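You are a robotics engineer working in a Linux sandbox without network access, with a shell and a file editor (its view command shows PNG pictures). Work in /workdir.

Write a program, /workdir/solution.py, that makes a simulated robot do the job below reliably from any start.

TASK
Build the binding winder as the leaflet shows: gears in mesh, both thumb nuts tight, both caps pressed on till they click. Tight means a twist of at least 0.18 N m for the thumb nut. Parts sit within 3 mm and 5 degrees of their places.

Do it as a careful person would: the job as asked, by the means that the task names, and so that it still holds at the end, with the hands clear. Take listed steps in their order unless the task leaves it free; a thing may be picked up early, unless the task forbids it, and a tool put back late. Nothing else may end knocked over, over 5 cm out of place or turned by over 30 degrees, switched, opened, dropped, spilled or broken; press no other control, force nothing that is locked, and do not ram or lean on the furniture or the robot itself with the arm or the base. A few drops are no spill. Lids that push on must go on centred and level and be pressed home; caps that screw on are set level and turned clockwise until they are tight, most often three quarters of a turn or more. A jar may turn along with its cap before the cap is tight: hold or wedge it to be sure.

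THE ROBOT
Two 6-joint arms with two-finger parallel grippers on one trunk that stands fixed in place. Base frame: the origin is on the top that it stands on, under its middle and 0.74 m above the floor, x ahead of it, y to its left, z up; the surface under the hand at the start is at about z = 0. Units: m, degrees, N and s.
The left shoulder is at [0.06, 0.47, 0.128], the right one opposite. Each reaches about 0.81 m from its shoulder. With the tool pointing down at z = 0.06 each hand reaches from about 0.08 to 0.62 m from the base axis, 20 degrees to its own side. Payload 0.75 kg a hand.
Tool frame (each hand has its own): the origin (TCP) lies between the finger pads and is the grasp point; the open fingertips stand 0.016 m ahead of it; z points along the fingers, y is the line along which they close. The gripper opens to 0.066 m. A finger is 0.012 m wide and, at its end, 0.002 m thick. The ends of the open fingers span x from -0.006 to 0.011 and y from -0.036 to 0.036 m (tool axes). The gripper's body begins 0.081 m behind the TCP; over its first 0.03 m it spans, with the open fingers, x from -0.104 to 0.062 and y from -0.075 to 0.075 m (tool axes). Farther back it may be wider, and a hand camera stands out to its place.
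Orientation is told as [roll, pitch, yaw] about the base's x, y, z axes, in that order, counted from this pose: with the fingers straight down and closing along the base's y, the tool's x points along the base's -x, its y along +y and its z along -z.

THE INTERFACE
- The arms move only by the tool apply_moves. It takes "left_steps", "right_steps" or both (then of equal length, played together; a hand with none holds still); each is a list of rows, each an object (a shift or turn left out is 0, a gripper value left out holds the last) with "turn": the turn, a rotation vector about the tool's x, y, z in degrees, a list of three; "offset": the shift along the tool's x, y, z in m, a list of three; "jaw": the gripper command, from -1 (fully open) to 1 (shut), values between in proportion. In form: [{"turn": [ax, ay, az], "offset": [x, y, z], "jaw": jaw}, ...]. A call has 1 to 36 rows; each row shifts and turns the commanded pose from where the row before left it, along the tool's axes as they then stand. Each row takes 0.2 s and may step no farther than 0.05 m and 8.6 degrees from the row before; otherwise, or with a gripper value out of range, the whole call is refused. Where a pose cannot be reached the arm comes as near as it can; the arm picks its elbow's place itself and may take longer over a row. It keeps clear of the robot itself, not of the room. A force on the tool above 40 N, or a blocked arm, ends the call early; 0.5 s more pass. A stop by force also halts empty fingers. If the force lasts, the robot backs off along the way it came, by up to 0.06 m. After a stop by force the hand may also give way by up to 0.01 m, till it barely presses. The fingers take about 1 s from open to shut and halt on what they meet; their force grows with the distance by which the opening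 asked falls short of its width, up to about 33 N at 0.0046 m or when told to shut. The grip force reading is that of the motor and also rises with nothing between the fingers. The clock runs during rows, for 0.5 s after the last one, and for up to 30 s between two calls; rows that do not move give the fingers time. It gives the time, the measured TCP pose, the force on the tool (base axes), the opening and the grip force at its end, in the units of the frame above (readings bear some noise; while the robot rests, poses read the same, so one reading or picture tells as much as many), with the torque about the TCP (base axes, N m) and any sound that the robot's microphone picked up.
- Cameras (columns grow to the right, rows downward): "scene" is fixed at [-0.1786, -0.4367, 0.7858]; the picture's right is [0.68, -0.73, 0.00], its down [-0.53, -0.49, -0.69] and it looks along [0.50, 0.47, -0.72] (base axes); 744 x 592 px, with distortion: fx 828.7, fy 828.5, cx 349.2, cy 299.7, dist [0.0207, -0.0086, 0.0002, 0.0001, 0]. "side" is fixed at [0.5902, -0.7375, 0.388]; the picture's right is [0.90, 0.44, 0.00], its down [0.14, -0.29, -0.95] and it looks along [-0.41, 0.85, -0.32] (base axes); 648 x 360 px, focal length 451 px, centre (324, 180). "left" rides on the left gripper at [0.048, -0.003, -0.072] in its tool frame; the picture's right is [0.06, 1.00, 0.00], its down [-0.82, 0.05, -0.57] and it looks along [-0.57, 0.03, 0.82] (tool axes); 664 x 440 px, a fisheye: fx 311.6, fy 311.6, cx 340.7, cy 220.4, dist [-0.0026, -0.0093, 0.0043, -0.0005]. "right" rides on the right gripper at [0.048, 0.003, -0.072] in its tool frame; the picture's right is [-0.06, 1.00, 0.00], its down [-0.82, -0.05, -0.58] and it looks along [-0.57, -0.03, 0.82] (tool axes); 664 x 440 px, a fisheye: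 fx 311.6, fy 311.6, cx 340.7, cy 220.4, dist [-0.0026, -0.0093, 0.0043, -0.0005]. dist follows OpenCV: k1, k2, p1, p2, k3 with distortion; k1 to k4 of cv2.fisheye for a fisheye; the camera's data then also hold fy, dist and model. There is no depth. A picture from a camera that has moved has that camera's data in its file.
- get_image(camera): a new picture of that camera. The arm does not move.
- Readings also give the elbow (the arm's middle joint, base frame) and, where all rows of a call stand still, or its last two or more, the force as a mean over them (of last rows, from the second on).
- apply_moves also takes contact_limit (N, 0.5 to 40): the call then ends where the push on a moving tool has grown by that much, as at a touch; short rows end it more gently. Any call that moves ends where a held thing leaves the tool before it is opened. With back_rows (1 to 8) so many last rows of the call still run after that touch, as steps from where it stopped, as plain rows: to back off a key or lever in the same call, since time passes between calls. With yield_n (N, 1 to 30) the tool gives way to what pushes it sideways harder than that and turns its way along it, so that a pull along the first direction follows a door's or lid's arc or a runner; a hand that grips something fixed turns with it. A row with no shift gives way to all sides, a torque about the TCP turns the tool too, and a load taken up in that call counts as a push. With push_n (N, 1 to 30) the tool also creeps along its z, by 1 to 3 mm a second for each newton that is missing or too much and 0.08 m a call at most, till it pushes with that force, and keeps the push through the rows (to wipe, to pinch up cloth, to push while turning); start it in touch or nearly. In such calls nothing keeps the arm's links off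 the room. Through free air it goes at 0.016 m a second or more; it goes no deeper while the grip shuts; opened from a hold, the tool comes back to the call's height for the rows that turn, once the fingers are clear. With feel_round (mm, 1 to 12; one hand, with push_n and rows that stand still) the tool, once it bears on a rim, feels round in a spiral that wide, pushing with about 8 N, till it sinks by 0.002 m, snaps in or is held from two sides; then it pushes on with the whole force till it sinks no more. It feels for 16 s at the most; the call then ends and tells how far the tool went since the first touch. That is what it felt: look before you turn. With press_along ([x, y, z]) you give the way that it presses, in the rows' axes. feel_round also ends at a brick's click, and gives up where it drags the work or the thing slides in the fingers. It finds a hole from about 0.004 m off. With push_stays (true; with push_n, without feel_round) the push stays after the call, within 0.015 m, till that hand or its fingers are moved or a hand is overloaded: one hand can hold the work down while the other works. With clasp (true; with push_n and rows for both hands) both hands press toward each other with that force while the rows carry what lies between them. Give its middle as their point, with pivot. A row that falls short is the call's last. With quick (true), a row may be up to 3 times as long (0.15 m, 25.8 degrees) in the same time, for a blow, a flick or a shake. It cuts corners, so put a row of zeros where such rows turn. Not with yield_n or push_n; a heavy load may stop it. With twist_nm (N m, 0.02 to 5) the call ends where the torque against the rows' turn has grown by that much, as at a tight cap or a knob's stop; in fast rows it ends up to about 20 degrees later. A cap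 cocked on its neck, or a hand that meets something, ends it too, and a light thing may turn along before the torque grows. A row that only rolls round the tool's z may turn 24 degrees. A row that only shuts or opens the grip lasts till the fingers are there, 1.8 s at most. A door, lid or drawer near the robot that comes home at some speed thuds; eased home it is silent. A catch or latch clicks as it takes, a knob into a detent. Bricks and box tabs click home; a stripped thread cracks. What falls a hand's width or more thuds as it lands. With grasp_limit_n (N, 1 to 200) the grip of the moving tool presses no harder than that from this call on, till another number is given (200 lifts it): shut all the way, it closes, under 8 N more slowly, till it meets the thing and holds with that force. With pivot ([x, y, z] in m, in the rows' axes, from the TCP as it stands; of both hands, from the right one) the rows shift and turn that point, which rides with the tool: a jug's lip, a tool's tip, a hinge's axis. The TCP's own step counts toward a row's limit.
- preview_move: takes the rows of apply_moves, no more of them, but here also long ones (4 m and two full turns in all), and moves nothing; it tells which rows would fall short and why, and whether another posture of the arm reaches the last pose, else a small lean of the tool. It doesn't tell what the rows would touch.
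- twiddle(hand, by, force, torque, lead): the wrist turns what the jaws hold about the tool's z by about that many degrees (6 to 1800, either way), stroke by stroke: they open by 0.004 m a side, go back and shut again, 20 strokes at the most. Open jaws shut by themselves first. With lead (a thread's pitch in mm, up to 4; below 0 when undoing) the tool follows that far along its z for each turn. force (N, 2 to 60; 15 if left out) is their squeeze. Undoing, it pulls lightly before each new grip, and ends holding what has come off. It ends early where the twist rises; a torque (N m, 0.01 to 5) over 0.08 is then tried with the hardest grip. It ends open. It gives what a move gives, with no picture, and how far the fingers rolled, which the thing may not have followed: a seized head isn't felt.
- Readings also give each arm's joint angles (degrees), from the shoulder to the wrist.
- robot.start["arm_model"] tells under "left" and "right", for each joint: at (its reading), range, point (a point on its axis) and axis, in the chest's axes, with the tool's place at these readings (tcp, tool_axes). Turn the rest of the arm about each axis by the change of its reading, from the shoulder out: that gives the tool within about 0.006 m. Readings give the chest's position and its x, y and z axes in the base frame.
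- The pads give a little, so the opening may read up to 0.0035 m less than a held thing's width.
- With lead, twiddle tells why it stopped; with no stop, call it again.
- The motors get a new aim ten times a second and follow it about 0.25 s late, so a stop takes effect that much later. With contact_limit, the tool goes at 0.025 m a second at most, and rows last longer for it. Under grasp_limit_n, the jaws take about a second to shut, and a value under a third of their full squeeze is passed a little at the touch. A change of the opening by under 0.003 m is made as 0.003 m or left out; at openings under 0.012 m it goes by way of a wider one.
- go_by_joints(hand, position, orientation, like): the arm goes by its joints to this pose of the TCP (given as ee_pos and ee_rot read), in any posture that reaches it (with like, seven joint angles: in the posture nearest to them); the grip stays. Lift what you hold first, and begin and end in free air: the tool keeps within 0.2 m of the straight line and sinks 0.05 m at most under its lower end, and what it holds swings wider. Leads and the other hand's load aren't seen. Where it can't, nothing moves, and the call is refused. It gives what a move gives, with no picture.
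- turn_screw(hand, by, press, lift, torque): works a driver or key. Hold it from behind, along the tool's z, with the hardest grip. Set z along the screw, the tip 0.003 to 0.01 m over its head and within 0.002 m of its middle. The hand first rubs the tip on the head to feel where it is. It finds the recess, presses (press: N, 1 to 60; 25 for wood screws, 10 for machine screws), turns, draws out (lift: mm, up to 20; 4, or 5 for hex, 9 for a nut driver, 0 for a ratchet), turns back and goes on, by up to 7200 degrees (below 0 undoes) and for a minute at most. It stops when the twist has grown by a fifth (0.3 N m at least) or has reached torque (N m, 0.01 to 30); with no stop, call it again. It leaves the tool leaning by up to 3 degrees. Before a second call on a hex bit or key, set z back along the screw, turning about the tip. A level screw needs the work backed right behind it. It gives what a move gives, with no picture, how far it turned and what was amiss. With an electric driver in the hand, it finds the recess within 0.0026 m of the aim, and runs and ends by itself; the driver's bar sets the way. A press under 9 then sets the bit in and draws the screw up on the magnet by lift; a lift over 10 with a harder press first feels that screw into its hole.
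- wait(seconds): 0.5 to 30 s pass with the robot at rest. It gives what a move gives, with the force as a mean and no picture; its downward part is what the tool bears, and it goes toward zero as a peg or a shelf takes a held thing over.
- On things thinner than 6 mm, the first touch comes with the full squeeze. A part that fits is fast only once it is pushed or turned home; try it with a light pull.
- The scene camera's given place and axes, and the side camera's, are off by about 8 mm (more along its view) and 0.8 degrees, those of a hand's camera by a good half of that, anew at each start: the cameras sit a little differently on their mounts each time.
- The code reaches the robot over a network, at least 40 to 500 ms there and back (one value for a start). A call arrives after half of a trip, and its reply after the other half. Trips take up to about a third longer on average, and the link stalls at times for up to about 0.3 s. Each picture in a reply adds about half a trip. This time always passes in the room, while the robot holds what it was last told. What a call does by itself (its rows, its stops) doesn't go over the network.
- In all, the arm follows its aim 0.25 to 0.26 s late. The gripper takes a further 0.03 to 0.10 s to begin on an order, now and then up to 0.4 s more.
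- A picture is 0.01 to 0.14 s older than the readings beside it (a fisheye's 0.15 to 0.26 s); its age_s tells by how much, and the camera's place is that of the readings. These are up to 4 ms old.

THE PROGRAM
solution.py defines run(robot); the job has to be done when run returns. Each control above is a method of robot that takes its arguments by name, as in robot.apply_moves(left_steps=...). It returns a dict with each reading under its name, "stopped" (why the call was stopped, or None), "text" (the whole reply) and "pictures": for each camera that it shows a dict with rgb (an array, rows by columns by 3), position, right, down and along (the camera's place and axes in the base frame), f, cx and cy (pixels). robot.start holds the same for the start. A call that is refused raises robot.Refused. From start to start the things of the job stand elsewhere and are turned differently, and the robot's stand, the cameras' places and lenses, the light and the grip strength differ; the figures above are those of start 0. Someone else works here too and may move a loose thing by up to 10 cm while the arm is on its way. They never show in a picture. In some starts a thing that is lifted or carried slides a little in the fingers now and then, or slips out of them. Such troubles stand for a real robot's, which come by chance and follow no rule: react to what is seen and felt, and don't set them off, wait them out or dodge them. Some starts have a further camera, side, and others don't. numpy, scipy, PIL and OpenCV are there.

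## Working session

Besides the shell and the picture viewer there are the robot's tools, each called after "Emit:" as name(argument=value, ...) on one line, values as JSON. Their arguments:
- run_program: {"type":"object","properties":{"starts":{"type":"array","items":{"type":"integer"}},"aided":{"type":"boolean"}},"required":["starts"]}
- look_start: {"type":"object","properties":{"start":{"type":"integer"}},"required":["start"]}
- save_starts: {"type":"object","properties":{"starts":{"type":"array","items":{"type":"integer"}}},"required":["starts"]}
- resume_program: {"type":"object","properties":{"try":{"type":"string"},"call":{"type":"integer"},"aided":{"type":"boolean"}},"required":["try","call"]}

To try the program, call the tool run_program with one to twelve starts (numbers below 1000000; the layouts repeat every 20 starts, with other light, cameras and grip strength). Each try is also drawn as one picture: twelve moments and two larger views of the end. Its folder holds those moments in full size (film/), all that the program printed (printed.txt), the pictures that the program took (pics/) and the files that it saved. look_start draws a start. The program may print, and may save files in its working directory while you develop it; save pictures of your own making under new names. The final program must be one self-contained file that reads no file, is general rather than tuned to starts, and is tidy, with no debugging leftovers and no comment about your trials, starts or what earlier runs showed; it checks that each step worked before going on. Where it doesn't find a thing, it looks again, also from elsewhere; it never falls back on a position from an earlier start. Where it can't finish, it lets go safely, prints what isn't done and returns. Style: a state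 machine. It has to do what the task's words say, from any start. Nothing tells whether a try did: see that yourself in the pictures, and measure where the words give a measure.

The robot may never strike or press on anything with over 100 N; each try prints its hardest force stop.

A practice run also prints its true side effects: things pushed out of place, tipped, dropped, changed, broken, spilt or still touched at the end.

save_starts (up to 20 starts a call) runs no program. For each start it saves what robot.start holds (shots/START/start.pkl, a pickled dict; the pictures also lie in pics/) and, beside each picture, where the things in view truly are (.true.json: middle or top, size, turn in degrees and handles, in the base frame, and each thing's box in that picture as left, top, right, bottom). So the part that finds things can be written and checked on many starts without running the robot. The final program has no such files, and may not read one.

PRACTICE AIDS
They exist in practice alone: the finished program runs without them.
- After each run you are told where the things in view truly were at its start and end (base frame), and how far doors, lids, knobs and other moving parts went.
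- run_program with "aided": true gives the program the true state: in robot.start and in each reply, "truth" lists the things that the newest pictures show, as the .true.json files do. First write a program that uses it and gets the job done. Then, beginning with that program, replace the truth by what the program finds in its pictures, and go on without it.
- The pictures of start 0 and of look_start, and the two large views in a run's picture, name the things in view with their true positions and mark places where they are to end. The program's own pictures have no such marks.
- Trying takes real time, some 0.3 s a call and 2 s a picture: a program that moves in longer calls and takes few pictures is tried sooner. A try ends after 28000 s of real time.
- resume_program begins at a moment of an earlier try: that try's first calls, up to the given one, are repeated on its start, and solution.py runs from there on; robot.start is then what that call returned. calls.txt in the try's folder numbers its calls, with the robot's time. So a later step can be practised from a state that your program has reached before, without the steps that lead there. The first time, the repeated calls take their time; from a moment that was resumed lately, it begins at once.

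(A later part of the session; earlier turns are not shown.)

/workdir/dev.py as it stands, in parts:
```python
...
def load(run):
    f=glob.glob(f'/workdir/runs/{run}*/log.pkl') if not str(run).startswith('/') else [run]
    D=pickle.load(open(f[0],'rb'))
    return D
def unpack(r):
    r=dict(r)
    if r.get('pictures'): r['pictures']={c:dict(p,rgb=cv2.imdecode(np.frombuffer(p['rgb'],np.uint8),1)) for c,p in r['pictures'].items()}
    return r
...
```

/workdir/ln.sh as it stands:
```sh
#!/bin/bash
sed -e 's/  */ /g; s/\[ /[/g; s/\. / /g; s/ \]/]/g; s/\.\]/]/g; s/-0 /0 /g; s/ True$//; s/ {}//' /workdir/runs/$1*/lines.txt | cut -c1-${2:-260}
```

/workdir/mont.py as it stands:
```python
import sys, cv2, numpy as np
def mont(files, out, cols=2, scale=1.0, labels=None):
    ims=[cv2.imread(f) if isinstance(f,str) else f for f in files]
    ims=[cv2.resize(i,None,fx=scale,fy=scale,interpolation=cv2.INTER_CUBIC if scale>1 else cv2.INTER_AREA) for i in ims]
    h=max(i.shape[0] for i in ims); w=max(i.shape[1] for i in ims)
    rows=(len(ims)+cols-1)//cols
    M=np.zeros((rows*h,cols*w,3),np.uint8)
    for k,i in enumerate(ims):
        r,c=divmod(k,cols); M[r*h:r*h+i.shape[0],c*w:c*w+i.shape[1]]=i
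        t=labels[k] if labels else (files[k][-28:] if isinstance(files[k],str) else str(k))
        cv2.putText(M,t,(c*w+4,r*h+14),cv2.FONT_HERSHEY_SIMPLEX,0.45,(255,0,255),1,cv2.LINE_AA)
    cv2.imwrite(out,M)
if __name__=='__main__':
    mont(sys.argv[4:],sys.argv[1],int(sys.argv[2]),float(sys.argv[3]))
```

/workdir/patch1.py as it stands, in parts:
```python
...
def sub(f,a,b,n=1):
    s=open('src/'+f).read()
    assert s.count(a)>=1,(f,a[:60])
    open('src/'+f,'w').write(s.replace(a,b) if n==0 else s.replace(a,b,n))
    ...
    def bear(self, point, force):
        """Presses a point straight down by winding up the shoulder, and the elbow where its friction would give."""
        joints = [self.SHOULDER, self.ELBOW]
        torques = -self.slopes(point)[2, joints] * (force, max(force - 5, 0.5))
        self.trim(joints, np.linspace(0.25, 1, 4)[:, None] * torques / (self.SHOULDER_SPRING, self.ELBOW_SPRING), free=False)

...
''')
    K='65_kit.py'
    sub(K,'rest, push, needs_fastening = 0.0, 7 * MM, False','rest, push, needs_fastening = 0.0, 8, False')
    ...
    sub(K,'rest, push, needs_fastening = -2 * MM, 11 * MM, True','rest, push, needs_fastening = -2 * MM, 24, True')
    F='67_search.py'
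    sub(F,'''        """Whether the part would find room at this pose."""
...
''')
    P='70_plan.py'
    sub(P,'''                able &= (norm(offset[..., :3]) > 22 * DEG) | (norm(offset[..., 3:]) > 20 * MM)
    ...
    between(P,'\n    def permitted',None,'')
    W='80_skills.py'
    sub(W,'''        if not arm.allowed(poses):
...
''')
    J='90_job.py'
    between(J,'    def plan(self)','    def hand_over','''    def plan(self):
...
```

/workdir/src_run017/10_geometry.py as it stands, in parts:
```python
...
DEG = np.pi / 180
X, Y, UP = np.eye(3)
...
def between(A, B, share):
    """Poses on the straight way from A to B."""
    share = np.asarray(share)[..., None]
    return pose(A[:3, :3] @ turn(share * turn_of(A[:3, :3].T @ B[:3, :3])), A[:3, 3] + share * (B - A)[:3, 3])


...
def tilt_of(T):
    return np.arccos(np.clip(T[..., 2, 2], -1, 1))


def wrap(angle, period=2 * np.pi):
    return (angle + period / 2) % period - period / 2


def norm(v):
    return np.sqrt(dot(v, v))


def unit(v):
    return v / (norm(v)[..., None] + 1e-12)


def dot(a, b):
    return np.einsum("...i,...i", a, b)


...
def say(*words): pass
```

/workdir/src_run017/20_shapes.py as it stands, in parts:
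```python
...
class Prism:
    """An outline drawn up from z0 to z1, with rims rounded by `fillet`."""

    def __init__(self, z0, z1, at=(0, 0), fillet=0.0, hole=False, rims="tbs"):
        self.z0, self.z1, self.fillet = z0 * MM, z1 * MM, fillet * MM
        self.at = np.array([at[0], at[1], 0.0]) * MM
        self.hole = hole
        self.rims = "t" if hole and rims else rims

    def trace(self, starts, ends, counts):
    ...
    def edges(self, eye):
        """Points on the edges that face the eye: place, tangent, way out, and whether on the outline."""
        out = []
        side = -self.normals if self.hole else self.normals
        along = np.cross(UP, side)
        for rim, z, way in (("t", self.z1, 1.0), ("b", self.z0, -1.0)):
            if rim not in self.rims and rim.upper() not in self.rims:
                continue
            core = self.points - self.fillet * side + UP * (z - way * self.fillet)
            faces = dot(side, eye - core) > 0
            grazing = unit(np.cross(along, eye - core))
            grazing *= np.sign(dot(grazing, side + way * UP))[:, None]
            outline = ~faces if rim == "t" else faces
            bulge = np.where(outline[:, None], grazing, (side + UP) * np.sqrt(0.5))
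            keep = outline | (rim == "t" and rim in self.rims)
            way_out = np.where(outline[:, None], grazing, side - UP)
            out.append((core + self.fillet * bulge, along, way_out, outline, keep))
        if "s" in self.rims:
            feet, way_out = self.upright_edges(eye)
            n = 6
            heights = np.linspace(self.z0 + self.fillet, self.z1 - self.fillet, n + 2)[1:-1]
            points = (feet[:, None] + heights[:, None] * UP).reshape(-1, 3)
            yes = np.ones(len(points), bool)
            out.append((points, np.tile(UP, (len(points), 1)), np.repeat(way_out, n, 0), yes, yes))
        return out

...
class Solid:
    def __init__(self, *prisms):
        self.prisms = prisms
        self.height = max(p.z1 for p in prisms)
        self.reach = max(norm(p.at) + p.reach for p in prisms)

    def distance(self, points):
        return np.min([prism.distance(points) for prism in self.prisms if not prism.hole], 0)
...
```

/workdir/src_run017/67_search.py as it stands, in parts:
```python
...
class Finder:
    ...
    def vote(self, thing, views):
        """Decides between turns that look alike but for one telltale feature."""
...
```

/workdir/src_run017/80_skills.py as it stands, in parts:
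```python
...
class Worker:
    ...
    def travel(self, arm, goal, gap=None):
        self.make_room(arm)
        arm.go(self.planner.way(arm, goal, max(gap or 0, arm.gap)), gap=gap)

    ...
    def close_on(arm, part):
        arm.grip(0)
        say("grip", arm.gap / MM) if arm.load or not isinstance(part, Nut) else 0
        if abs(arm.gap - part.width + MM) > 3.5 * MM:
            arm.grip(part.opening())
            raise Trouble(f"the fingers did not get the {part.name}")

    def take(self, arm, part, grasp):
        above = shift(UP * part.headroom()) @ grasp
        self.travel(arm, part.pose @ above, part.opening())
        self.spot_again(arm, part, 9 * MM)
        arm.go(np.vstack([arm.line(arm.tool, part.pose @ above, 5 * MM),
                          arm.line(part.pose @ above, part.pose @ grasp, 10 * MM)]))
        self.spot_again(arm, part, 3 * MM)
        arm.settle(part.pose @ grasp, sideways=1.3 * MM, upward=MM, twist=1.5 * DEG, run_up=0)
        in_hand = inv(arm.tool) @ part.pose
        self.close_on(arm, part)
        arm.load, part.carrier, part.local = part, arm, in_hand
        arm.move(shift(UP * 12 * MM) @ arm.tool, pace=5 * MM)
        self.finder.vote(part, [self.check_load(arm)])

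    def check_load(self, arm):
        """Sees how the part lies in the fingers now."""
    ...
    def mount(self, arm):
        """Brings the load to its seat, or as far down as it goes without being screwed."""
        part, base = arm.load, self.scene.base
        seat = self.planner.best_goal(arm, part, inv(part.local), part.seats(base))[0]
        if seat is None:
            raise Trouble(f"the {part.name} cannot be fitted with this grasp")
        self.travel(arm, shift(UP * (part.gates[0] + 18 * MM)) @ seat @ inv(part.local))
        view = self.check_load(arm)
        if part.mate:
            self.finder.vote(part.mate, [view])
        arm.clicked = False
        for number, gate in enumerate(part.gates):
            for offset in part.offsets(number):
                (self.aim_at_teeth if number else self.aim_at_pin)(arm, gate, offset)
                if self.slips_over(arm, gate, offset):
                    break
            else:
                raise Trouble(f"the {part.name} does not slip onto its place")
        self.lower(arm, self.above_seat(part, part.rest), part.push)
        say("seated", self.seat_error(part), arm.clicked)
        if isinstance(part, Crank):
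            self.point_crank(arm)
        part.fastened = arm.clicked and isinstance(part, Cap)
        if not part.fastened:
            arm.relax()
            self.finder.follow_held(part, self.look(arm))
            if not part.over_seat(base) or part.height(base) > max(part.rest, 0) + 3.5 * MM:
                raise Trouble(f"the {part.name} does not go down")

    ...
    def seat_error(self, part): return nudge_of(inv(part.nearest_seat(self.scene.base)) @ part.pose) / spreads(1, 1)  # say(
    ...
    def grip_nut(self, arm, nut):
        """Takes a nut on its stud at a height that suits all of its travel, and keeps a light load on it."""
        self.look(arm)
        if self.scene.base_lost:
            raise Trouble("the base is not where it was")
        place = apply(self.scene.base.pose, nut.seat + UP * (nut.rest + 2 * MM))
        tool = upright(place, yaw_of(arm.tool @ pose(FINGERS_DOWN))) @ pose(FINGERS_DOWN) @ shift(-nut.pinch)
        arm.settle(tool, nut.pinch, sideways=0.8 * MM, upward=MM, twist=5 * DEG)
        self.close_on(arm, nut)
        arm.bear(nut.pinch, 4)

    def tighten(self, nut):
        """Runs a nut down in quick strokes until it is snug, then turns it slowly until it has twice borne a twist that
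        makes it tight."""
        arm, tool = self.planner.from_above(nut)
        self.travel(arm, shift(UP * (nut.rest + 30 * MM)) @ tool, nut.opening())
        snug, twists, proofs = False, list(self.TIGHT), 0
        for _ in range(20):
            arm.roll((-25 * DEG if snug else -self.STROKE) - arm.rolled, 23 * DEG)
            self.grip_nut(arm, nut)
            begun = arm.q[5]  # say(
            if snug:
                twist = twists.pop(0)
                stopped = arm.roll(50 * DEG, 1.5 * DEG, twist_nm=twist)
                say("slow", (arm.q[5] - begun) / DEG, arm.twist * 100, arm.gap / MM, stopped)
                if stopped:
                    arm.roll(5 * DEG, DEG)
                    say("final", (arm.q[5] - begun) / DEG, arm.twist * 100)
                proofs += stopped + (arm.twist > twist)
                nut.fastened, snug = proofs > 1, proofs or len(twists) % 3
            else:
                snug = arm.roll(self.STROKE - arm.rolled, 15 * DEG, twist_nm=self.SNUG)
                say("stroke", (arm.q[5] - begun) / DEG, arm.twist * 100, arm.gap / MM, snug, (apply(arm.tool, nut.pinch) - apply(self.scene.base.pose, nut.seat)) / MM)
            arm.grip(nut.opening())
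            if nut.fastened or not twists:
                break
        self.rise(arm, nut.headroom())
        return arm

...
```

```bash
cd /workdir && cat src/60_scene.py; cat dev.py; cat dv/rec.py dv/dbg.py; cat patch1.py | head -40
```

```text
# ---------------------------------------------------------------- what stands where

class Thing:
    """Something with a known shape. Its pose is kept in the frame of what carries it: a hand, the base or the world."""

    def __init__(self, name, solid, lookalikes=(), telltale=None):
        """At the turns in `lookalikes` it looks the same but for the solid `telltale`."""
        self.name, self.solid = name, solid
        self.lookalikes, self.telltale = lookalikes, telltale
        self.carrier = self.local = self.last_seen = None

    @property
    def pose(self):
        return self.carrier.pose @ self.local if self.carrier else self.local

    def put(self, T, carrier=None):
        self.carrier, self.local = carrier, inv(carrier.pose) @ T if carrier else T

    def forget(self):
        if self.pose is not None:
            self.last_seen = self.pose
        self.carrier = self.local = None

    def edges(self, eye):
        T = self.pose
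        return self.solid.edges(apply(inv(T), eye)).moved(T)


def blobs(mask, least):
    """The outlines of a mask's patches, the largest first."""
    outlines = cv2.findContours(np.uint8(mask), cv2.RETR_EXTERNAL, cv2.CHAIN_APPROX_NONE)[0]
    return [outline[:, 0] for outline in sorted(outlines, key=cv2.contourArea, reverse=True)
            if cv2.contourArea(outline) >= least]


class Scene:
    def __init__(self, parts=()):
        self.board, self.base = Thing("board", BOARD), Thing("base", BASE, (0, np.pi), Solid(*BASE.prisms[3:5]))
        self.leaflet, self.sticks = Thing("leaflet", LEAFLET), Thing("sticks", STICKS)
        self.things = [self.base, self.leaflet, self.sticks, *parts]
        self.random = np.random.default_rng(0)
        self.mapped = self.base_lost = False

    def known(self, *but):
        return [thing for thing in self.things if thing.pose is not None and thing not in but]

    def clearance(self, points, *but):
        """How far the nearest of these points stays from the table, the robot's trunk and all that is known."""
        points = points.reshape(-1, 3)
        nearest = min(points[:, 2].min(), norm(points[:, :2]).min() - TRUNK_RADIUS)
        for thing in (self.board, *self.known(*but)):
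            local = apply(inv(thing.pose), points)
            near = (norm(local[:, :2]) < thing.solid.reach + nearest) & (local[:, 2] < thing.solid.height + nearest)
            if near.any():
                nearest = min(nearest, thing.solid.distance(local[near]).min())
        return nearest

    def unhidden(self, points, eye, *but):
        seen = np.ones(len(points), bool)
        for thing in self.known(*but):
            back = inv(thing.pose)
            seen &= ~thing.solid.hides(apply(back, points), apply(back, eye))
        return seen

    def outlines(self, eye):
        edges = Edges.join([self.base.edges(eye), self.board.edges(eye)])
        return edges[self.unhidden(edges.points, eye)]

    def board_marks(self, eye):
        grid = GRID.moved(self.board.pose)
        edges = Edges.join([self.board.edges(eye), grid[norm(grid.points - eye) < 1.5 * eye[2] + 0.06]])
        return edges[self.unhidden(edges.points, eye)]

    def in_sight(self, thing, T, feature=None):
        """A source of the edges, in its own frame, that a thing or one of its features would show at this pose."""
        def source(eye):
            edges = (feature or thing.solid).edges(eye)
            return edges[self.unhidden(apply(T, edges.points), apply(T, eye), thing)]
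        return source

    def spot_base(self, view):
        """The base's pose as this view alone would have it, found by its colour and size."""
        red, green, blue = np.moveaxis(view.rgb, 2, 0)
        for outline in blobs(view.free & (green > 1.2 * red + 4) & (green > 0.9 * blue), 2000)[:3]:
            middle, sides, angle = cv2.minAreaRect(np.float32(view.on_level(outline, 25 * MM)[:, :2]))
            if not (0.22 < max(sides) < 0.36 and 0.07 < min(sides) < 0.14):
                continue
            yaw = angle * DEG + np.pi / 2 * (sides[0] > sides[1])
            fits = [Fit([(view, view.pose, BASE.edges)], upright((*middle, BOARD.height), yaw + flip),
                        stiffness(5, 30), (20, 10, 5, 2)) for flip in (0, np.pi)]
            fit = max(fits, key=lambda fit: fit.share)
            if fit.share > 0.55 and fit.count > 120:
                return fit.pose
        return None

    def spot_board(self, view):
        """Takes the world's frame from a first view of the base and of the board under it."""
        spotted = self.spot_base(view)
        if spotted is None:
            return False
        self.base.put(upright((*spotted[:2, 3], BOARD.height), yaw_of(spotted)))
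        view.pose = self.base.pose @ inv(spotted) @ view.pose
        around = upright((*spotted[:2, 3], 0), wrap(yaw_of(spotted), np.pi))
        offsets = lattice(span(110, 4), span(230, 4), (0,)) * MM
        guesses = around @ shift(offsets[np.argsort(norm(offsets))])
        rims = BOARD.edges(apply(inv(around), view.pose[:3, 3]))
        for index in np.argsort(-view.match(rims, inv(view.pose) @ guesses, 2.5))[:12:2]:
            self.board.put(guesses[index])
            fit = Fit([(view, view.pose, self.board.edges)], np.eye(4), stiffness((1, 1, 3), 10), (12, 6, 3))
            fit = Fit([(view, view.pose, self.board_marks)], fit.pose, stiffness(1, 10), (3, 2))
            if self.convincing(fit):
                found = fit.pose @ self.board.pose
                self.board.put(upright((*found[:2, 3], 0), yaw_of(found)))
                return True
        self.base.forget()
        self.board.forget()
        return False

    def complete(self, arms, views):
        """Moves the world's frame to the robot's foot, slides the board by whole cells of its grid to where the views
        show its rims, and finds the leaflet that leans behind it."""
        foot = np.mean([arm.calibration.x[6:12] for arm in arms], 0)
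        change = inv(upright((foot[3], foot[4], 0), foot[2]))
        for arm in arms:
            arm.calibration.rebase(change)
        for view in views:
            view.pose = change @ view.pose
        for thing in (self.board, self.base):
            thing.put(change @ thing.pose)
        cells = lattice(span(60, 20), span(60, 20), (0,)) * MM
        board = self.likeliest(BOARD, self.board.pose @ shift(cells[np.argsort(norm(cells))]), views)
        self.board.put(board)
        lean = shift(X * (BOARD.prisms[0].half[0] + 13 * MM)) @ spin(Y, -LEAFLET_SLOPE)
        places = lattice(span(12, 4) + 4, span(80, 2), (0,)) * MM
        seen = self.likeliest(LEAFLET, board @ shift(places[np.argsort(norm(places))]) @ lean, views)
        self.leaflet.put(board @ shift(Y * (inv(board) @ seen)[1, 3]) @ lean)
        say("board", board[:2, 3] / MM, "leaflet", self.leaflet.pose[:2, 3] / MM)
        self.mapped = True

    @staticmethod
    def likeliest(solid, guesses, views):
        scores = [view.match(solid.edges(apply(inv(guesses[0]), view.pose[:3, 3])), inv(view.pose) @ guesses, 2)
                  for view in views]
        return guesses[np.argmax(np.sum(scores, 0))]

    def orient(self, arm, view):
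        """Corrects the view's pose by the board, and lets the arm learn from it."""
        if self.board.pose is None and not self.spot_board(view):
            return False
        carry = adjoint(arm.tool)
        doubt = carry @ arm.calibration.doubt(arm.q) @ carry.T
        for guess, reaches, covariance in self.guesses(view, doubt):
            prior = np.linalg.inv(covariance)
            start = Fit([(view, np.eye(4), self.outlines)], guess, prior, reaches).pose if reaches else guess
            fit = Fit([(view, np.eye(4), self.board_marks)], start, prior, (4, 2), centre=guess)
            if self.convincing(fit):
                view.pose, view.oriented = inv(fit.pose), True
                tool = view.pose @ inv(arm.mount)
                carry = adjoint(inv(tool))
                seen = fit.information - prior + stiffness(10, 100)
                arm.calibration.learn(arm.q, tool, 2 * carry @ np.linalg.inv(seen) @ carry.T)
                arm.calibration.pin(arm.q, tool)
                grey = np.median(view.sample(view.rgb, view.pixels(fit.edges.points)), 0)
                arm.cast = view.cast = grey / grey[1]
                return True
        return False

    def guesses(self, view, doubt):
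        """Poses of the world in the camera's frame to start from, how far to search, and how unsure they are."""
        expected = inv(view.pose)
        draws = expected @ nudge(self.random.multivariate_normal(np.zeros(6), doubt, 400))
        blur = np.std(view.project(apply(draws, view.on_level(view.centre, BOARD.height))), 0).max()
        if blur < 3:
            yield expected, (), doubt
        if blur < 12:
            yield expected, (12, 6), doubt
        spotted = self.spot_base(view)
        if spotted is not None:
            flip = spin(UP, np.pi * (spotted[:3, 0] @ self.base.pose[:3, 0] < 0))
            yield expected @ spotted @ flip @ inv(self.base.pose), (8, 4), np.linalg.inv(stiffness(3, 20))
        edges = self.outlines(view.pose[:3, 3])
        edges = edges[view.within(view.free, view.pixels(edges.points))]
        if len(edges) > 20:
            draws[0] = expected
            for index in np.argsort(-view.match(edges, draws, 4))[:3]:
                yield draws[index], (16, 8, 4), 2 * doubt

    def convincing(self, fit):
        """Whether the grid's lines were found in both directions."""
        lines = fit.edges.kind == Edges.LINE
        lengthwise = np.abs(fit.edges.along @ self.board.pose[:3, 1]) > 0.7
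        return all(fit.hits[chosen].sum() > 0.25 * chosen.sum() + 8 for chosen in (lines & lengthwise, lines & ~lengthwise))

    def track_base(self, view):
        """Keeps the base's place up to date, for it slides when it is pushed."""
        base = self.base.pose

        def source(eye):
            eye = apply(base, eye)
            groups = [(thing, thing.edges(eye)) for thing in self.things if self.base in (thing, thing.carrier)]
            return Edges.join([edges[self.unhidden(edges.points, eye, thing)] for thing, edges in groups]).moved(inv(base))
        prior = stiffness((0.01, 0.01, 0.4), (0.8, 0.8, 0.01))
        fit = Fit([(view, view.pose, source)], base, prior, (4, 2))
        if fit.count < 40:
            return
        fits = [Fit([(view, view.pose, source)], base, prior / 9, (14, 7, 3, 2))]
        if max(fit.share, fits[0].share) < 0.7:
            offsets = lattice(span(4, 1), span(14, 2), span(14, 2), (0,))
            offsets = offsets[np.argsort(norm(offsets))]
            guesses = base @ upright(offsets[:, 1:] * MM, offsets[:, 0] * DEG)
            guess = guesses[np.argmax(view.match(fit.edges[::2], inv(view.pose) @ guesses, 2))]
            fits.append(Fit([(view, view.pose, source)], guess, prior / 9, (6, 3, 2)))
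        fit = max([fit] + [other for other in fits if other.share > fit.share + 0.05], key=lambda fit: fit.share)
        found = fit.pose if fit.share > 0.5 else None
        if found is None and self.mapped and (self.base_lost or fit.count > 100 and fit.share < 0.35):
            found = self.spot_base(view)
            self.base_lost = found is None
        if found is not None:
            found = upright((*found[:2, 3], BOARD.height), yaw_of(base) + wrap(yaw_of(found) - yaw_of(base), np.pi))
            moved = norm(apply(found, BASE.prisms[0].points) - apply(base, BASE.prisms[0].points)).max()
            if moved > 2.5 * MM or BASE.distance(apply(inv(base), view.pose[:3, 3])) < 0.16 or not self.mapped:
                self.base.put(found)
            self.base_lost = False
        say("  base %.2f" % fit.share, fit.count, nudge_of(inv(base) @ self.base.pose)[2:5] / spreads(1, 1)[2:5], view.oriented) if self.mapped and (fit.share < 0.65 or not view.oriented or norm((base - self.base.pose)[:3, 3]) > 0.5 * MM) else 0
import glob,pickle,sys,time,json
for _f in sorted(glob.glob('/workdir/src/*.py')): exec(compile(open(_f).read(),_f,'exec'))
from mont import mont
np.set_printoptions(precision=2,suppress=True,linewidth=200)
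def rpy2R(r): return Rotation.from_euler('xyz',r,degrees=True).as_matrix()@FINGERS_DOWN
def six(T): x=nudge_of(T); return np.r_[x[:3]/DEG,x[3:]/MM]
def draw(view,edges_cam,im=None,k=1,col=(255,0,255),crop=None):
    if im is None: im=cv2.resize(view.rgb[...,::-1].astype(np.uint8),None,fx=k,fy=k,interpolation=cv2.INTER_CUBIC)
    px,n=view.trace(edges_cam)
    for p,q in zip(px,n):
        if not view.within(view.clear,p): continue
        t=q[::-1]*(1,-1)*0.5
        a=((p+.5-t)*k-.5)*16;b=((p+.5+t)*k-.5)*16
        cv2.line(im,tuple(a.astype(int)),tuple(b.astype(int)),col if view.within(view.free,p) else (120,120,120),1,cv2.LINE_AA,4)
    return im
def plot(series,w=600,h=330,title=''):
    im=np.full((h,w,3),255,np.uint8);A=np.vstack([np.c_[x,y] for x,y in series]);lo=A.min(0);hi=A.max(0)+1e-9
    for (x,y),c in zip(series,[(200,0,0),(0,0,220),(0,150,0),(0,0,0),(200,0,200),(0,160,200)]*9):
        P=np.int32(np.c_[40+(np.array(x)-lo[0])/(hi[0]-lo[0])*(w-50),h-20-(np.array(y)-lo[1])/(hi[1]-lo[1])*(h-40)])
        cv2.polylines(im,[P],False,c,1,cv2.LINE_AA);[cv2.circle(im,tuple(map(int,p)),2,c,-1) for p in P]
    for t,p in((f'{hi[1]:.2f}',(0,28)),(f'{lo[1]:.2f}',(0,h-20)),(f'{lo[0]:.2f}',(40,h-4)),(f'{hi[0]:.2f}',(w-60,h-4)),(title,(200,12))):cv2.putText(im,t,p,0,.42,(0,0,0),1,cv2.LINE_AA)
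    return im
def load(run):
    f=glob.glob(f'/workdir/runs/{run}*/log.pkl') if not str(run).startswith('/') else [run]
    D=pickle.load(open(f[0],'rb'))
    return D
def unpack(r):
    r=dict(r)
    if r.get('pictures'): r['pictures']={c:dict(p,rgb=cv2.imdecode(np.frombuffer(p['rgb'],np.uint8),1)) for c,p in r['pictures'].items()}
    return r
def readpose(r,side): return pose(rpy2R(r[side+'_ee_rot']),r[side+'_ee_pos'])
def joint_log(D,side):
    st=D['log'][0][2];ch=Chain(st['arm_model'][side],frame(st['chest axes'],st['chest position']));C=readpose(st,side);out=[]
    for i,(n,kw,r) in enumerate(D['log']):
        if n=='apply_moves' and side+'_steps' in kw:
            for row in kw[side+'_steps']: C=C@pose(turn(np.array(row.get('turn',[0,0,0]))*DEG),row.get('offset',[0,0,0]))
            out.append((i,len(kw[side+'_steps']),ch.inverse(C)/DEG,ch.inverse(readpose(r,side))/DEG,r))
    return out
class Halt(BaseException): pass
def replay(run,upto,patch=None,keep=12,src=None):
    """re-executes that run's own solution.py on its logged replies, up to (and including) call `upto`; gives its globals and Worker"""
    import gc,os
    folder=glob.glob(f'/workdir/runs/{run}*')[0];D=pickle.load(open(folder+'/log.pkl','rb'));G={'__name__':'old'}
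    exec(compile(open(src or folder+'/solution.py').read(),'old','exec'),G);G['pack']=lambda r:r
    class Rb:
        class Refused(Exception):pass
        start=unpack(D['log'][0][2]);i=0
        def __getattr__(s,n):
            def f(**kw):
                s.i+=1
                if s.i>upto or s.i>=len(D['log']): raise Halt
                assert D['log'][s.i][0]==n,(s.i,n,D['log'][s.i][0]);return unpack(D['log'][s.i][2])
            return f
    views={};pic=G['Arm'].picture;rb=Rb()
    def picture(a):
        v=pic(a);views[rb.i]=v
        if len(views)>keep: views.pop(min(views))
        return v
    G['Arm'].picture=picture;G['RR']=R=G['Rec'](rb)
    if patch:patch(G)
    J=G['Job'](R)
    try:J.run()
    except Halt:pass
    return G,J,views,D
def crop(G,W,v,things,k=3,c=None,w=220,h=147):
    im=None
    for t,col in things: im=draw(v,t.edges(v.pose[:3,3]).moved(inv(v.pose)),im,k,col)
    p=v.pixels(c).astype(int);x=np.clip(p[0]-w//2,0,664-w);y=np.clip(p[1]-h//2,0,440-h);return im[y*k:(y+h)*k,x*k:(x+w)*k]

def tr(D,i,name):
    "newest truth entries of that name at call i"
    for k in range(i,-1,-1):
        T=[t for t in D['log'][k][2].get('truth') or [] if t['name']==name]
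        if T:return [(np.round(np.array(t['centre'])*1000).astype(int).tolist(),t['yaw'],t['tilt']) for t in T]

# ======== dev harness
import pickle, time, traceback
np.set_printoptions(precision=2, suppress=True, linewidth=200)
def six(T): x=nudge_of(T); return np.r_[x[:3]/DEG,x[3:]/MM]
def pack(r):
    r=dict(r)
    if r.get('pictures'): r['pictures']={c:dict(p,rgb=cv2.imencode('.png',p['rgb'])[1].tobytes()) for c,p in r['pictures'].items()}
    return r
class Rec:
    def __init__(s,robot):
        s._r=robot;s.start=robot.start;s.Refused=robot.Refused;s.log=[('start',{},pack(robot.start))];s.truth={};s.notes=[];s.t={}
        s.see(robot.start)
    def see(s,r):
        for t in r.get('truth') or []: s.truth[(t['name'],round(t['centre'][1],1) if t['name']=='thumb nut' and 0 else 0)]=t
        if r.get('truth'): s.last_truth=r['truth']
    def __getattr__(s,name):
        f=getattr(s._r,name)
        def g(**kw):
            t=time.time();r=f(**kw);a=s.t.setdefault(name,[0,0.]);a[0]+=1;a[1]+=time.time()-t
            s.log.append((name,kw,pack(r)));s.see(r)
            if r.get('clock',0)>1900: raise Exception('TOO LONG')
            return r
        return g
    def save(s):
        pickle.dump(dict(log=s.log,notes=s.notes),open('log.pkl','wb'))
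        print('calls',{k:(a,round(b)) for k,(a,b) in s.t.items()},'cpu %.0f'%time.process_time())
LINES=[]
def say(*w): LINES.append('%d '%(len(RR.log)-1)+' '.join(('%.1f'%x if isinstance(x,float) else str(np.round(x,1)) if isinstance(x,np.ndarray) else str(x)) for x in w))
def exp(R): Job(R).run()
def run(robot):
    global RR
    RR=R=Rec(robot)
    try: exp(R)
    except Exception: say(traceback.format_exc());print('CRASH',traceback.format_exc()[-300:])
    open('lines.txt','w').write('\n'.join(LINES));R.save()
import re
def sub(f,a,b,n=1):
    s=open('src/'+f).read()
    assert s.count(a)>=1,(f,a[:60])
    open('src/'+f,'w').write(s.replace(a,b) if n==0 else s.replace(a,b,n))
def between(f,a,b,new):
    s=open('src/'+f).read();i=s.index(a);j=s.index(b,i) if b else len(s)
    open('src/'+f,'w').write(s[:i]+new+s[j:])
if __name__=='__main__':
    A='55_arm.py'
    sub(A,'''    LEAD = np.array([0.12, 0.75, 0.4, 0.15, 0.15, 0.15]) * DEG
''','''    LEAD = np.array([0.12, 0.75, 0.3, 0.15, 0.15, 0.15]) * DEG
''')
    sub(A,'''    SHOULDER, WRIST = [1], [3, 4, 5]
''','''    SHOULDER, ELBOW, WRIST = 1, 2, [3, 4, 5]
    SHOULDER_SPRING, ELBOW_SPRING = 265, 227
    WAIST_STOP = 76 * DEG
''')
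    between(A,'    def forget_aim','    @property\n    def tool','')
    between(A,'    def room(self, poses)','    def rows(','''    def room(self, poses):
        """How far the joints stay from their ends, and the arm from being stretched, from the trunk and from swinging
        its elbow out beyond its foot, where a wall may be; an angle, below zero where the arm may not go."""
        q = self.calibration.joints(poses)
        shoulder, elbow = self.chain.points[1:3]
        swung = apply(self.chain.links(q + self.calibration.x[:6])[1], elbow)
        inboard = (abs(shoulder[1]) + 15 * MM - np.abs(swung[..., 1])) / (100 * MM)
        margins = self.chain.room(q) - 3 * DEG, q[..., 2] - 27 * DEG, 3 * (self.WAIST_STOP - np.abs(q[..., 0])), inboard
        return np.nan_to_num(np.min(margins, 0), nan=-1.0)

''')
    between(A,'    def allowed(','    def play(','')
    sub(A,'''                self.forget_aim()
''','''                self.aim, self.aim_known = self.q, False
''')
    between(A,'    def follow(','    @staticmethod\n    def line','''    def follow(self, path, gap=None, free=True):
        """Goes through joint angles, a row for each. Moves through free air teach it how the joints sag."""
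        q, way, aims = self.q, np.zeros(6), []
        aim = q + self.sag if free else self.aim
        rate = np.where(np.abs(path[-1] - q) > 2 * DEG, 0.8, 0.5)
        for target in path:
```

```bash
cd /workdir && cp -r src src_ctx7_start && ./ln.sh 017_start46 150 | grep -n -A28 "TROUBLE" | head -70; cat dv/mock.py; ls runs/017_start46/pics | tail -40 | tr '\n' ' '
```

```text
139:113 TROUBLE the small gear is not where it was
140-113 == recover small gear 254.2
141-116 == search small gear 257.9
142-118 candidate [231 318.7 12] 0.1 0.79 0.73 0
143-118 best small gear 0.73
144-118 vote small gear [2.6 9.2 5.1]
145-120 candidate [230.8 318.8 12] 0.1 0.78 0.77 1
146-120 candidate [231 318.7 12] 0.1 0.79 0.76 1
147-120 best small gear 0.77
148-120 vote small gear [2.7 8.3 4.3]
149-120 == resume small gear 267.9
150-120 == prepare small gear 267.9
151-120 == plan small gear 267.9
152-120 left True lean 15.0 at [230.9 318.8 12] 0.0 yaw -34.1 -59.5
153-120 == pick small gear 267.9
154-122 follow 0.82 0.9 209 [0 -0.1 -0.2 -0.2 -0.3 0.1]
155-124 follow 0.81 0.9 167 [0.1 0.4 -0.1 0 0.1 0.5]
156-124 settle [-0.1 1.1 -0.2] [0.4 0.2 0]
157-125 grip 18.7
158-127 held 0.84 0.80 p1.0 [0.1 0.3 -0.1] [-0.1 -0.8 -0.1]
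159-127 vote small gear [7.3 2.2 2.4]
160-127 == mount small gear 279.1
161-129 held 0.81 0.73 p1.0 [0 -0.1 0.3] [0 -0.1 -0]
162-131 held 0.79 0.78 p1.0 [0 0.1 0] [0 0 -0]
163-131 settle [0.7 -0.1 -2.3] [-0.1 0.1 0.2]
164-132 settle [0.8 0 -0.9] [-0.3 0 0.3]
165-133 settle [0.6 0.2 -0.9] [-0.3 0.1 0.2]
166-133 aimed [0.3 -0.2 -0.2 -0.3 -0.6 26.1]
167-134 gate 22.2 [0.9 0.2 -0.1 -0.3 0 19.1] PASS
--
424:446 TROUBLE the right hand was stopped: stopped in row 10 (right hand): the held thing left the tool; the commanded pose is now the measured one
425-446 == recover crank 915.5
426-449 == search crank 919.9
427-451 candidate [510.9 -144.6 12.7] 22.2 0.60 0.49 0
428-451 best crank 0.49
429-453 candidate [510.9 -144.6 12.7] 22.2 0.60 0.41 1
430-453 best crank 0.41
431-455 candidate [499.1 -168.7 12] 0.0 0.57 0.44 2
432-455 candidate [510.9 -144.6 12.7] 22.2 0.60 0.39 2
433-455 best crank 0.44 0.39
434-457 candidate [499.1 -168.7 12] 0.0 0.57 0.44 2
435-457 candidate [510.9 -144.6 12.7] 22.2 0.60 0.39 2
436-457 best crank 0.44 0.39
437-459 candidate [468.5 -120.8 36.2] 35.5 0.84 0.39 2
438-459 candidate [397 -98.9 86.2] 35.2 0.76 0.30 2
439-459 candidate [490.5 -130.3 17.9] 16.7 0.64 0.36 3
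440-459 candidate [499.1 -168.7 12] 0.0 0.57 0.44 2
441-459 candidate [463.6 -93.7 39.3] 35.7 0.82 0.39 2
442-459 candidate [380.9 -81.4 95.3] 33.1 0.61 0.30 2
443-459 best crank 0.44 0.39 0.39 0.36 0.30 0.30
444-462 candidate [468.5 -120.8 36.2] 35.5 0.84 0.39 2
445-462 candidate [397 -98.9 86.2] 35.2 0.76 0.30 2
446-462 candidate [490.5 -130.3 17.9] 16.7 0.64 0.36 3
447-462 candidate [499.1 -168.7 12] 0.0 0.57 0.44 2
448-462 candidate [463.6 -93.7 39.3] 35.7 0.82 0.39 2
449-462 candidate [380.9 -81.4 95.3] 33.1 0.61 0.30 2
450-462 candidate [490 -55.1 24.5] 29.9 0.70 0.42 2
451-462 candidate [465 -48.7 45.8] 36.9 0.63 0.47 2
452-462 candidate [477.2 162.5 33.4] 39.7 0.79 0.47 1
--
596:517 TROUBLE the crank was not found
597-517 == recover crank 1221.7
598-519 == search crank 1226.9
599-521 candidate [511.2 -144.9 12] 22.7 0.60 0.52 0
600-521 candidate [510.4 -145.5 13] 23.0 0.57 0.52 0
601-521 best crank 0.52
602-523 base 0.96 46 [-0.5 -1.7 0.4]
603-523 candidate [485.3 -161 26.3] 21.8 0.56 0.45 1
604-523 candidate [450.8 -183.4 23.5] 10.4 0.58 0.38 1
605-523 candidate [511.2 -144.9 12] 22.7 0.60 0.44 1
from dev import *
import traceback
D=load('006');st=unpack(D['log'][0][2]);V=len(sys.argv)>2;OUT=[]
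def say(*w):
    s=' '.join(('%.1f'%x if isinstance(x,float) else str(np.round(x,1)) if isinstance(x,np.ndarray) else str(x)) for x in w)
    if V:print(s)
    if w[0] in('left','right'):OUT.append('%s%.0f%s'%(w[0][0],w[3],'' if w[1] else '>'))
    if w[0] in('TROUBLE','  shunned:','no view'):OUT.append('['+s+']')
for _f in sorted(glob.glob('/workdir/src/[2-9]*.py')): exec(compile(open(_f).read(),_f,'exec'))
def truths(k):
    T={}
    for c in('left','right','side','scene'):
        try:
            for t in json.load(open(f'shots/{k}/pics/000_{c}.true.json'))['things']:T[t['name'],tuple(t['centre'])]=t
        except FileNotFoundError: pass
    return list(T.values())
def truth_pose(p,T):
    ts=sorted([t for t in T if t['name']=={'reel':'binding reel'}.get(p.name,p.name)],key=lambda t:t['centre'][1])
    if not ts:return upright((.36,-.2,.012))
    t=ts[-1 if p.seat[1]>0 else 0];c=np.array(t['centre']);yaw=(t['yaw']+90*(p.name=='bridge plate'))*DEG
    if len(ts)==1 and p.name=='thumb nut' and p.seat[1]<0:c=np.array([.38,-.03,.02])
    ax=Y*-1 if c[0]<.25 and abs(c[1])<.4 else Y if c[0]>.48 else -X
    R=turn(ax*t['tilt']*DEG)@turn(UP*yaw)
    return pose(R,c-R@np.array([.02*(p.name=='crank'),0,t['size'][2]/2]))
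class Mock:
    class Refused(Exception):pass
    start=st
    def __init__(s):s.C={h:readpose(st,h) for h in('left','right')};s.gap={h:.066 for h in s.C};s.clock=0;s.turns=0;s.calls=0
    def reply(s,**k):
        r=dict(stopped=None,clock=s.clock)
        for h,C in s.C.items():
            r[h+'_ee_pos']=C[:3,3];r[h+'_ee_rot']=Rotation.from_matrix(C[:3,:3]@FINGERS_DOWN).as_euler('xyz',degrees=True);r[h+'_finger_gap']=s.gap[h];r[h+'_torque']=[0,0,.35*(s.turns>2190)];r[h+'_wrist_force']=[0,0,0]
        return {**r,**k}
    def wait(s,seconds):return s.reply()
    def preview_move(s,**k):return {}
    def apply_moves(s,twist_nm=None,**k):
        (h,rows),=k.items();h=h[:-6];assert len(rows)<=36;s.clock+=.2*len(rows)+.8;s.calls+=1
        for row in rows:
            t=np.array(row.get('turn',[0,0,0]));o=row.get('offset',[0,0,0]);assert norm(np.array(o,float))<.05 and (norm(t)<8.6 or not any(t[:2]) and abs(t[2])<24),row
            s.C[h]=s.C[h]@pose(turn(t*DEG),o)
            if 'jaw' in row:s.gap[h]=s.job.part.width-.001 if row['jaw']==1 else .033*(1-row['jaw'])
            if twist_nm:
                s.turns+=t[2]
                if s.turns>2190:return s.reply(stopped='torque')
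        p=s.job.part
        if isinstance(p,Nut) and p.carrier in s.job.worker.arms:s.turns=0
        if isinstance(p,Cap) and p.carrier in s.job.worker.arms and p.over_seat(s.job.scene.base) and (s.C[h]@p.local)[2,3]<.012+p.seat[2]+.001:return s.reply(heard='snap')
        return s.reply()
class FV:oriented=True;pose=np.eye(4)
for k in eval(sys.argv[1]):
    T=truths(k);R=Mock();J=R.job=Job(R);S=J.scene;OUT.clear();t0=time.time()
    def look(a):
        R.clock+=.5;R.calls+=1
        for th,n,z in((S.board,'grey project board',0),(S.base,'winder base',.012)):
            t=[t for t in T if t['name']==n][0];th.put(upright((*t['centre'][:2],z),(t['yaw']+90)*DEG))
        a.calibration.sightings.append(0);return FV
    J.worker.look=look;S.likeliest=lambda so,g,v:g[0]@shift(Y*sum(t["centre"][1]*((t["name"]=="winder leaflet")-(t["name"]=="grey project board")) for t in T)*(so is LEAFLET))
    for a in J.worker.arms:a.find_mount=lambda p:1;a.calibration.rebase=lambda c:0;a.sag*=0;a.LEAD=a.LEAD*0
    F=J.finder;F.find=lambda p,v:p.put(truth_pose(p,T));F.vote=F.follow=F.follow_held=F.follow_turn=lambda *a:True;F.showing=lambda v,T:v
    def seated(p,v):
        if p.fastened:p.put(S.base.pose@shift(p.seat),S.base)
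        return True
    F.follow_seated=seated
    try:J.run()
    except Exception:print(traceback.format_exc()[-900:])
    print(k,' '.join(OUT),'clock %.0f calls %d cpu %.0f'%(R.clock,R.calls,time.time()-t0),flush=True)
677_left.json 677_left.png 680_right.json 680_right.png 682_right.json 682_right.png 684_right.json 684_right.png 686_right.json 686_right.png 689_left.json 689_left.png 693_right.json 693_right.png 696_left.json 696_left.png 698_left.json 698_left.png 700_left.json 700_left.png 702_left.json 702_left.png 704_right.json 704_right.png 706_right.json 706_right.png 708_right.json 708_right.png 710_right.json 710_right.png 714_left.json 714_left.png 717_right.json 717_right.png 720_left.json 720_left.png 722_left.json 722_left.png 724_left.json 724_left.png 
```

```bash
cd /workdir && cat > t.py <<'E'
from dev import *
D=load('017_start46');ims=[]
for i in (451,453,455,521):
    r=unpack(D['log'][i][2]);c,p=next(iter(r['pictures'].items()));ims.append(p['rgb'][...,::-1])
cv2.imwrite('o.png',np.vstack([np.hstack(ims[:2]),np.hstack(ims[2:])]))
E
python3 t.py
```

```text
(no output)
```

View /workdir/o.png

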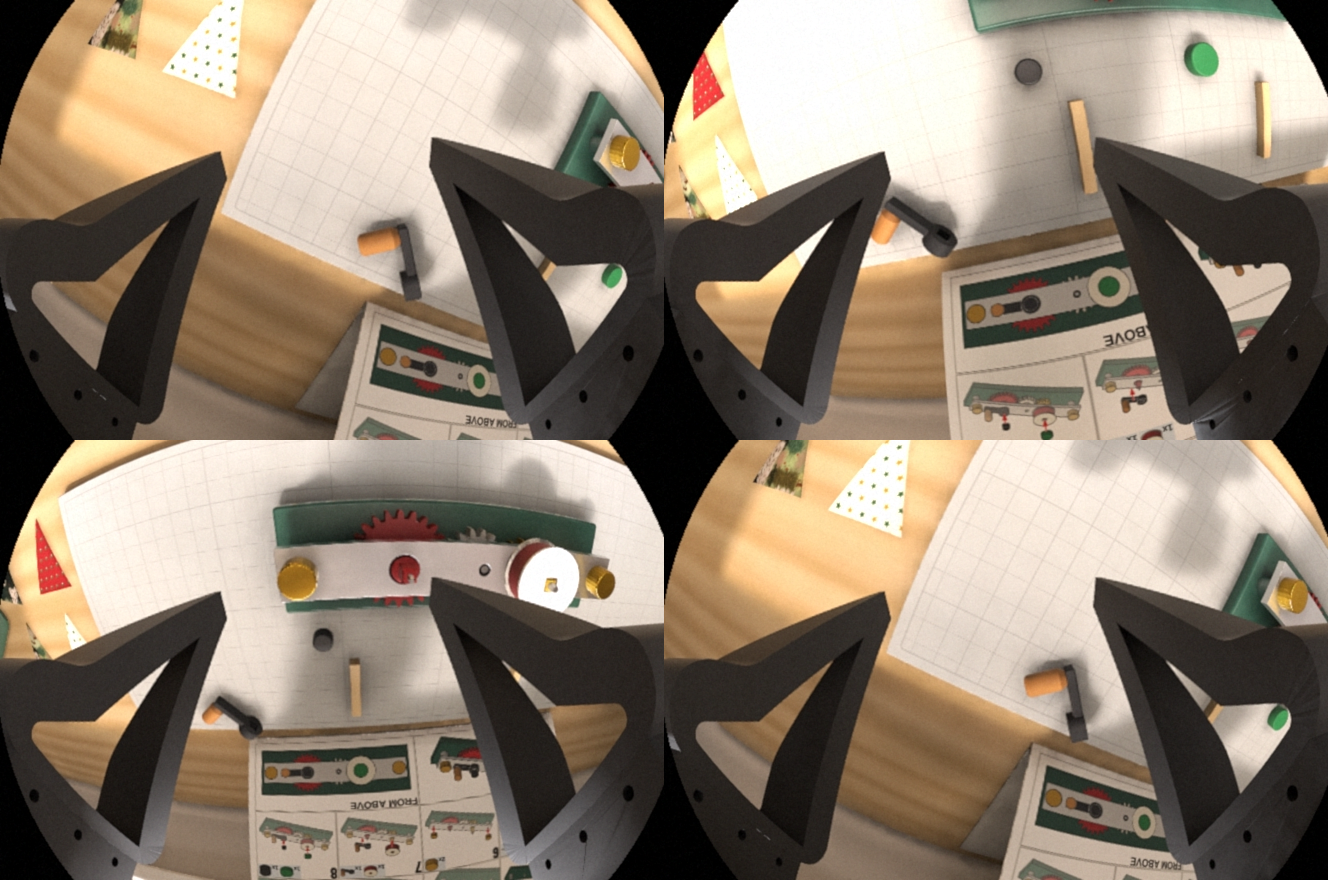

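```bash
cd /workdir && cat > patch7.py <<'E'
from patch1 import sub,between
G,S,K,F,P,W,J='10_geometry.py','20_shapes.py','65_kit.py','67_search.py','70_plan.py','80_skills.py','90_job.py'
# ---- small fixes
sub(W,'''        view = self.check_load(arm)
        if part.mate:
            self.finder.vote(part.mate, [view])
        arm.clicked = False
''','''        self.check_load(arm)
        arm.clicked = False
''')
sub(W,'''for all of its travel''','''for all of its travel''') if 0 else 0
sub(W,'''        """Takes a nut on its stud at a height that suits all of its travel, and keeps a light load on it."""''','''        """Takes a nut on its stud at a height that suits all of its travel."""''')
sub(W,'''        self.close_on(arm, nut)
        arm.bear(nut.pinch, 4)
''','''        self.close_on(arm, nut)
''')
sub(W,'''            begun = arm.q[5]  # say(
            if snug:
''','''            arm.bear(nut.pinch, 1 if snug else 4)
            begun = arm.q[5]  # say(
            if snug:
''')
# ---- geometry
sub(G,'''def wrap(angle''','''def fallen(T):
    return tilt_of(T) > 50 * DEG


def footing(T):
    """The axes of the plane that a thing at this pose rests on: its own, or level ones if it has fallen over."""
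    return np.eye(3) if fallen(T) else T[:3, :3]


def wrap(angle''')
# ---- shapes
sub(S,'''        self.rims = "t" if hole and rims else rims
''','''        self.rims = rims.replace("s", "") if hole else rims
''')
sub(S,'''    """An outline drawn up from z0 to z1, with rims rounded by `fillet`."""''','''    """An outline drawn up from z0 to z1, with rims rounded by `fillet`. `rims` names the edges that show: top, bottom
    and sides; a capital stands for one that shows only as a part of the outline."""''')
between(S,'''            faces = dot(side, eye - core) > 0''','''            out.append((core + self.fillet''','''            faces, end_on = dot(side, eye - core) > 0, way * (eye[2] - z) > 0
            grazing = unit(np.cross(along, eye - core))
            grazing *= np.sign(dot(grazing, side + way * UP))[:, None]
            outline = faces != end_on
            bulge = np.where(outline[:, None], grazing, (side + way * UP) * np.sqrt(0.5))
            keep = (end_on and rim in self.rims) | outline & (not self.hole)
            way_out = np.where(outline[:, None], grazing, side - way * UP)
''')
sub(S,'''        self.reach = max(norm(p.at) + p.reach for p in prisms)
''','''        self.reach = max(norm(p.at) + p.reach for p in prisms)
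        self.rims = np.vstack([p.points[::2] + UP * z for p in prisms for z in (p.z0, p.z1)])
''')
E
python3 patch7.py && sed -n 1,60p src/20_shapes.py
```

```text
# ---------------------------------------------------------------- shapes
# A thing is a stack of upright prisms. Their dimensions are given in mm.

class Prism:
    """An outline drawn up from z0 to z1, with rims rounded by `fillet`. `rims` names the edges that show: top, bottom
    and sides; a capital stands for one that shows only as a part of the outline."""

    def __init__(self, z0, z1, at=(0, 0), fillet=0.0, hole=False, rims="tbs"):
        self.z0, self.z1, self.fillet = z0 * MM, z1 * MM, fillet * MM
        self.at = np.array([at[0], at[1], 0.0]) * MM
        self.hole = hole
        self.rims = rims.replace("s", "") if hole else rims

    def trace(self, starts, ends, counts):
        """Samples the straight sides of an anticlockwise outline."""
        points, normals = [], []
        for a, b, n in zip(starts, ends, counts):
            points.append(a + (b - a) * (np.arange(n)[:, None] + 0.5) / n)
            normals.append(np.tile(unit(np.array([b[1] - a[1], a[0] - b[0]])), (n, 1)))
        self.points = np.pad(np.vstack(points), ((0, 0), (0, 1))) + self.at
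        self.normals = np.pad(np.vstack(normals), ((0, 0), (0, 1)))

    def upright_edges(self, eye):
        return np.zeros((0, 3)), np.zeros((0, 3))

    def inside(self, xy, slack):
        return self.outside(xy) < -slack

    def distance(self, points):
        aside = self.outside((points - self.at)[..., :2])
        above = np.maximum(points[..., 2] - self.z1, self.z0 - points[..., 2])
        return np.hypot(np.maximum(aside, 0), np.maximum(above, 0)) + np.minimum(np.maximum(aside, above), 0)

    def edges(self, eye):
        """Points on the edges that face the eye: place, tangent, way out, and whether on the outline."""
        out = []
        side = -self.normals if self.hole else self.normals
        along = np.cross(UP, side)
        for rim, z, way in (("t", self.z1, 1.0), ("b", self.z0, -1.0)):
            if rim not in self.rims and rim.upper() not in self.rims:
                continue
            core = self.points - self.fillet * side + UP * (z - way * self.fillet)
            faces, end_on = dot(side, eye - core) > 0, way * (eye[2] - z) > 0
            grazing = unit(np.cross(along, eye - core))
            grazing *= np.sign(dot(grazing, side + way * UP))[:, None]
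            outline = faces != end_on
            bulge = np.where(outline[:, None], grazing, (side + way * UP) * np.sqrt(0.5))
            keep = (end_on and rim in self.rims) | outline & (not self.hole)
            way_out = np.where(outline[:, None], grazing, side - way * UP)
            out.append((core + self.fillet * bulge, along, way_out, outline, keep))
        if "s" in self.rims:
            feet, way_out = self.upright_edges(eye)
            n = 6
            heights = np.linspace(self.z0 + self.fillet, self.z1 - self.fillet, n + 2)[1:-1]
            points = (feet[:, None] + heights[:, None] * UP).reshape(-1, 3)
            yes = np.ones(len(points), bool)
            out.append((points, np.tile(UP, (len(points), 1)), np.repeat(way_out, n, 0), yes, yes))
        return out

    def crossed(self, points, eye):
```

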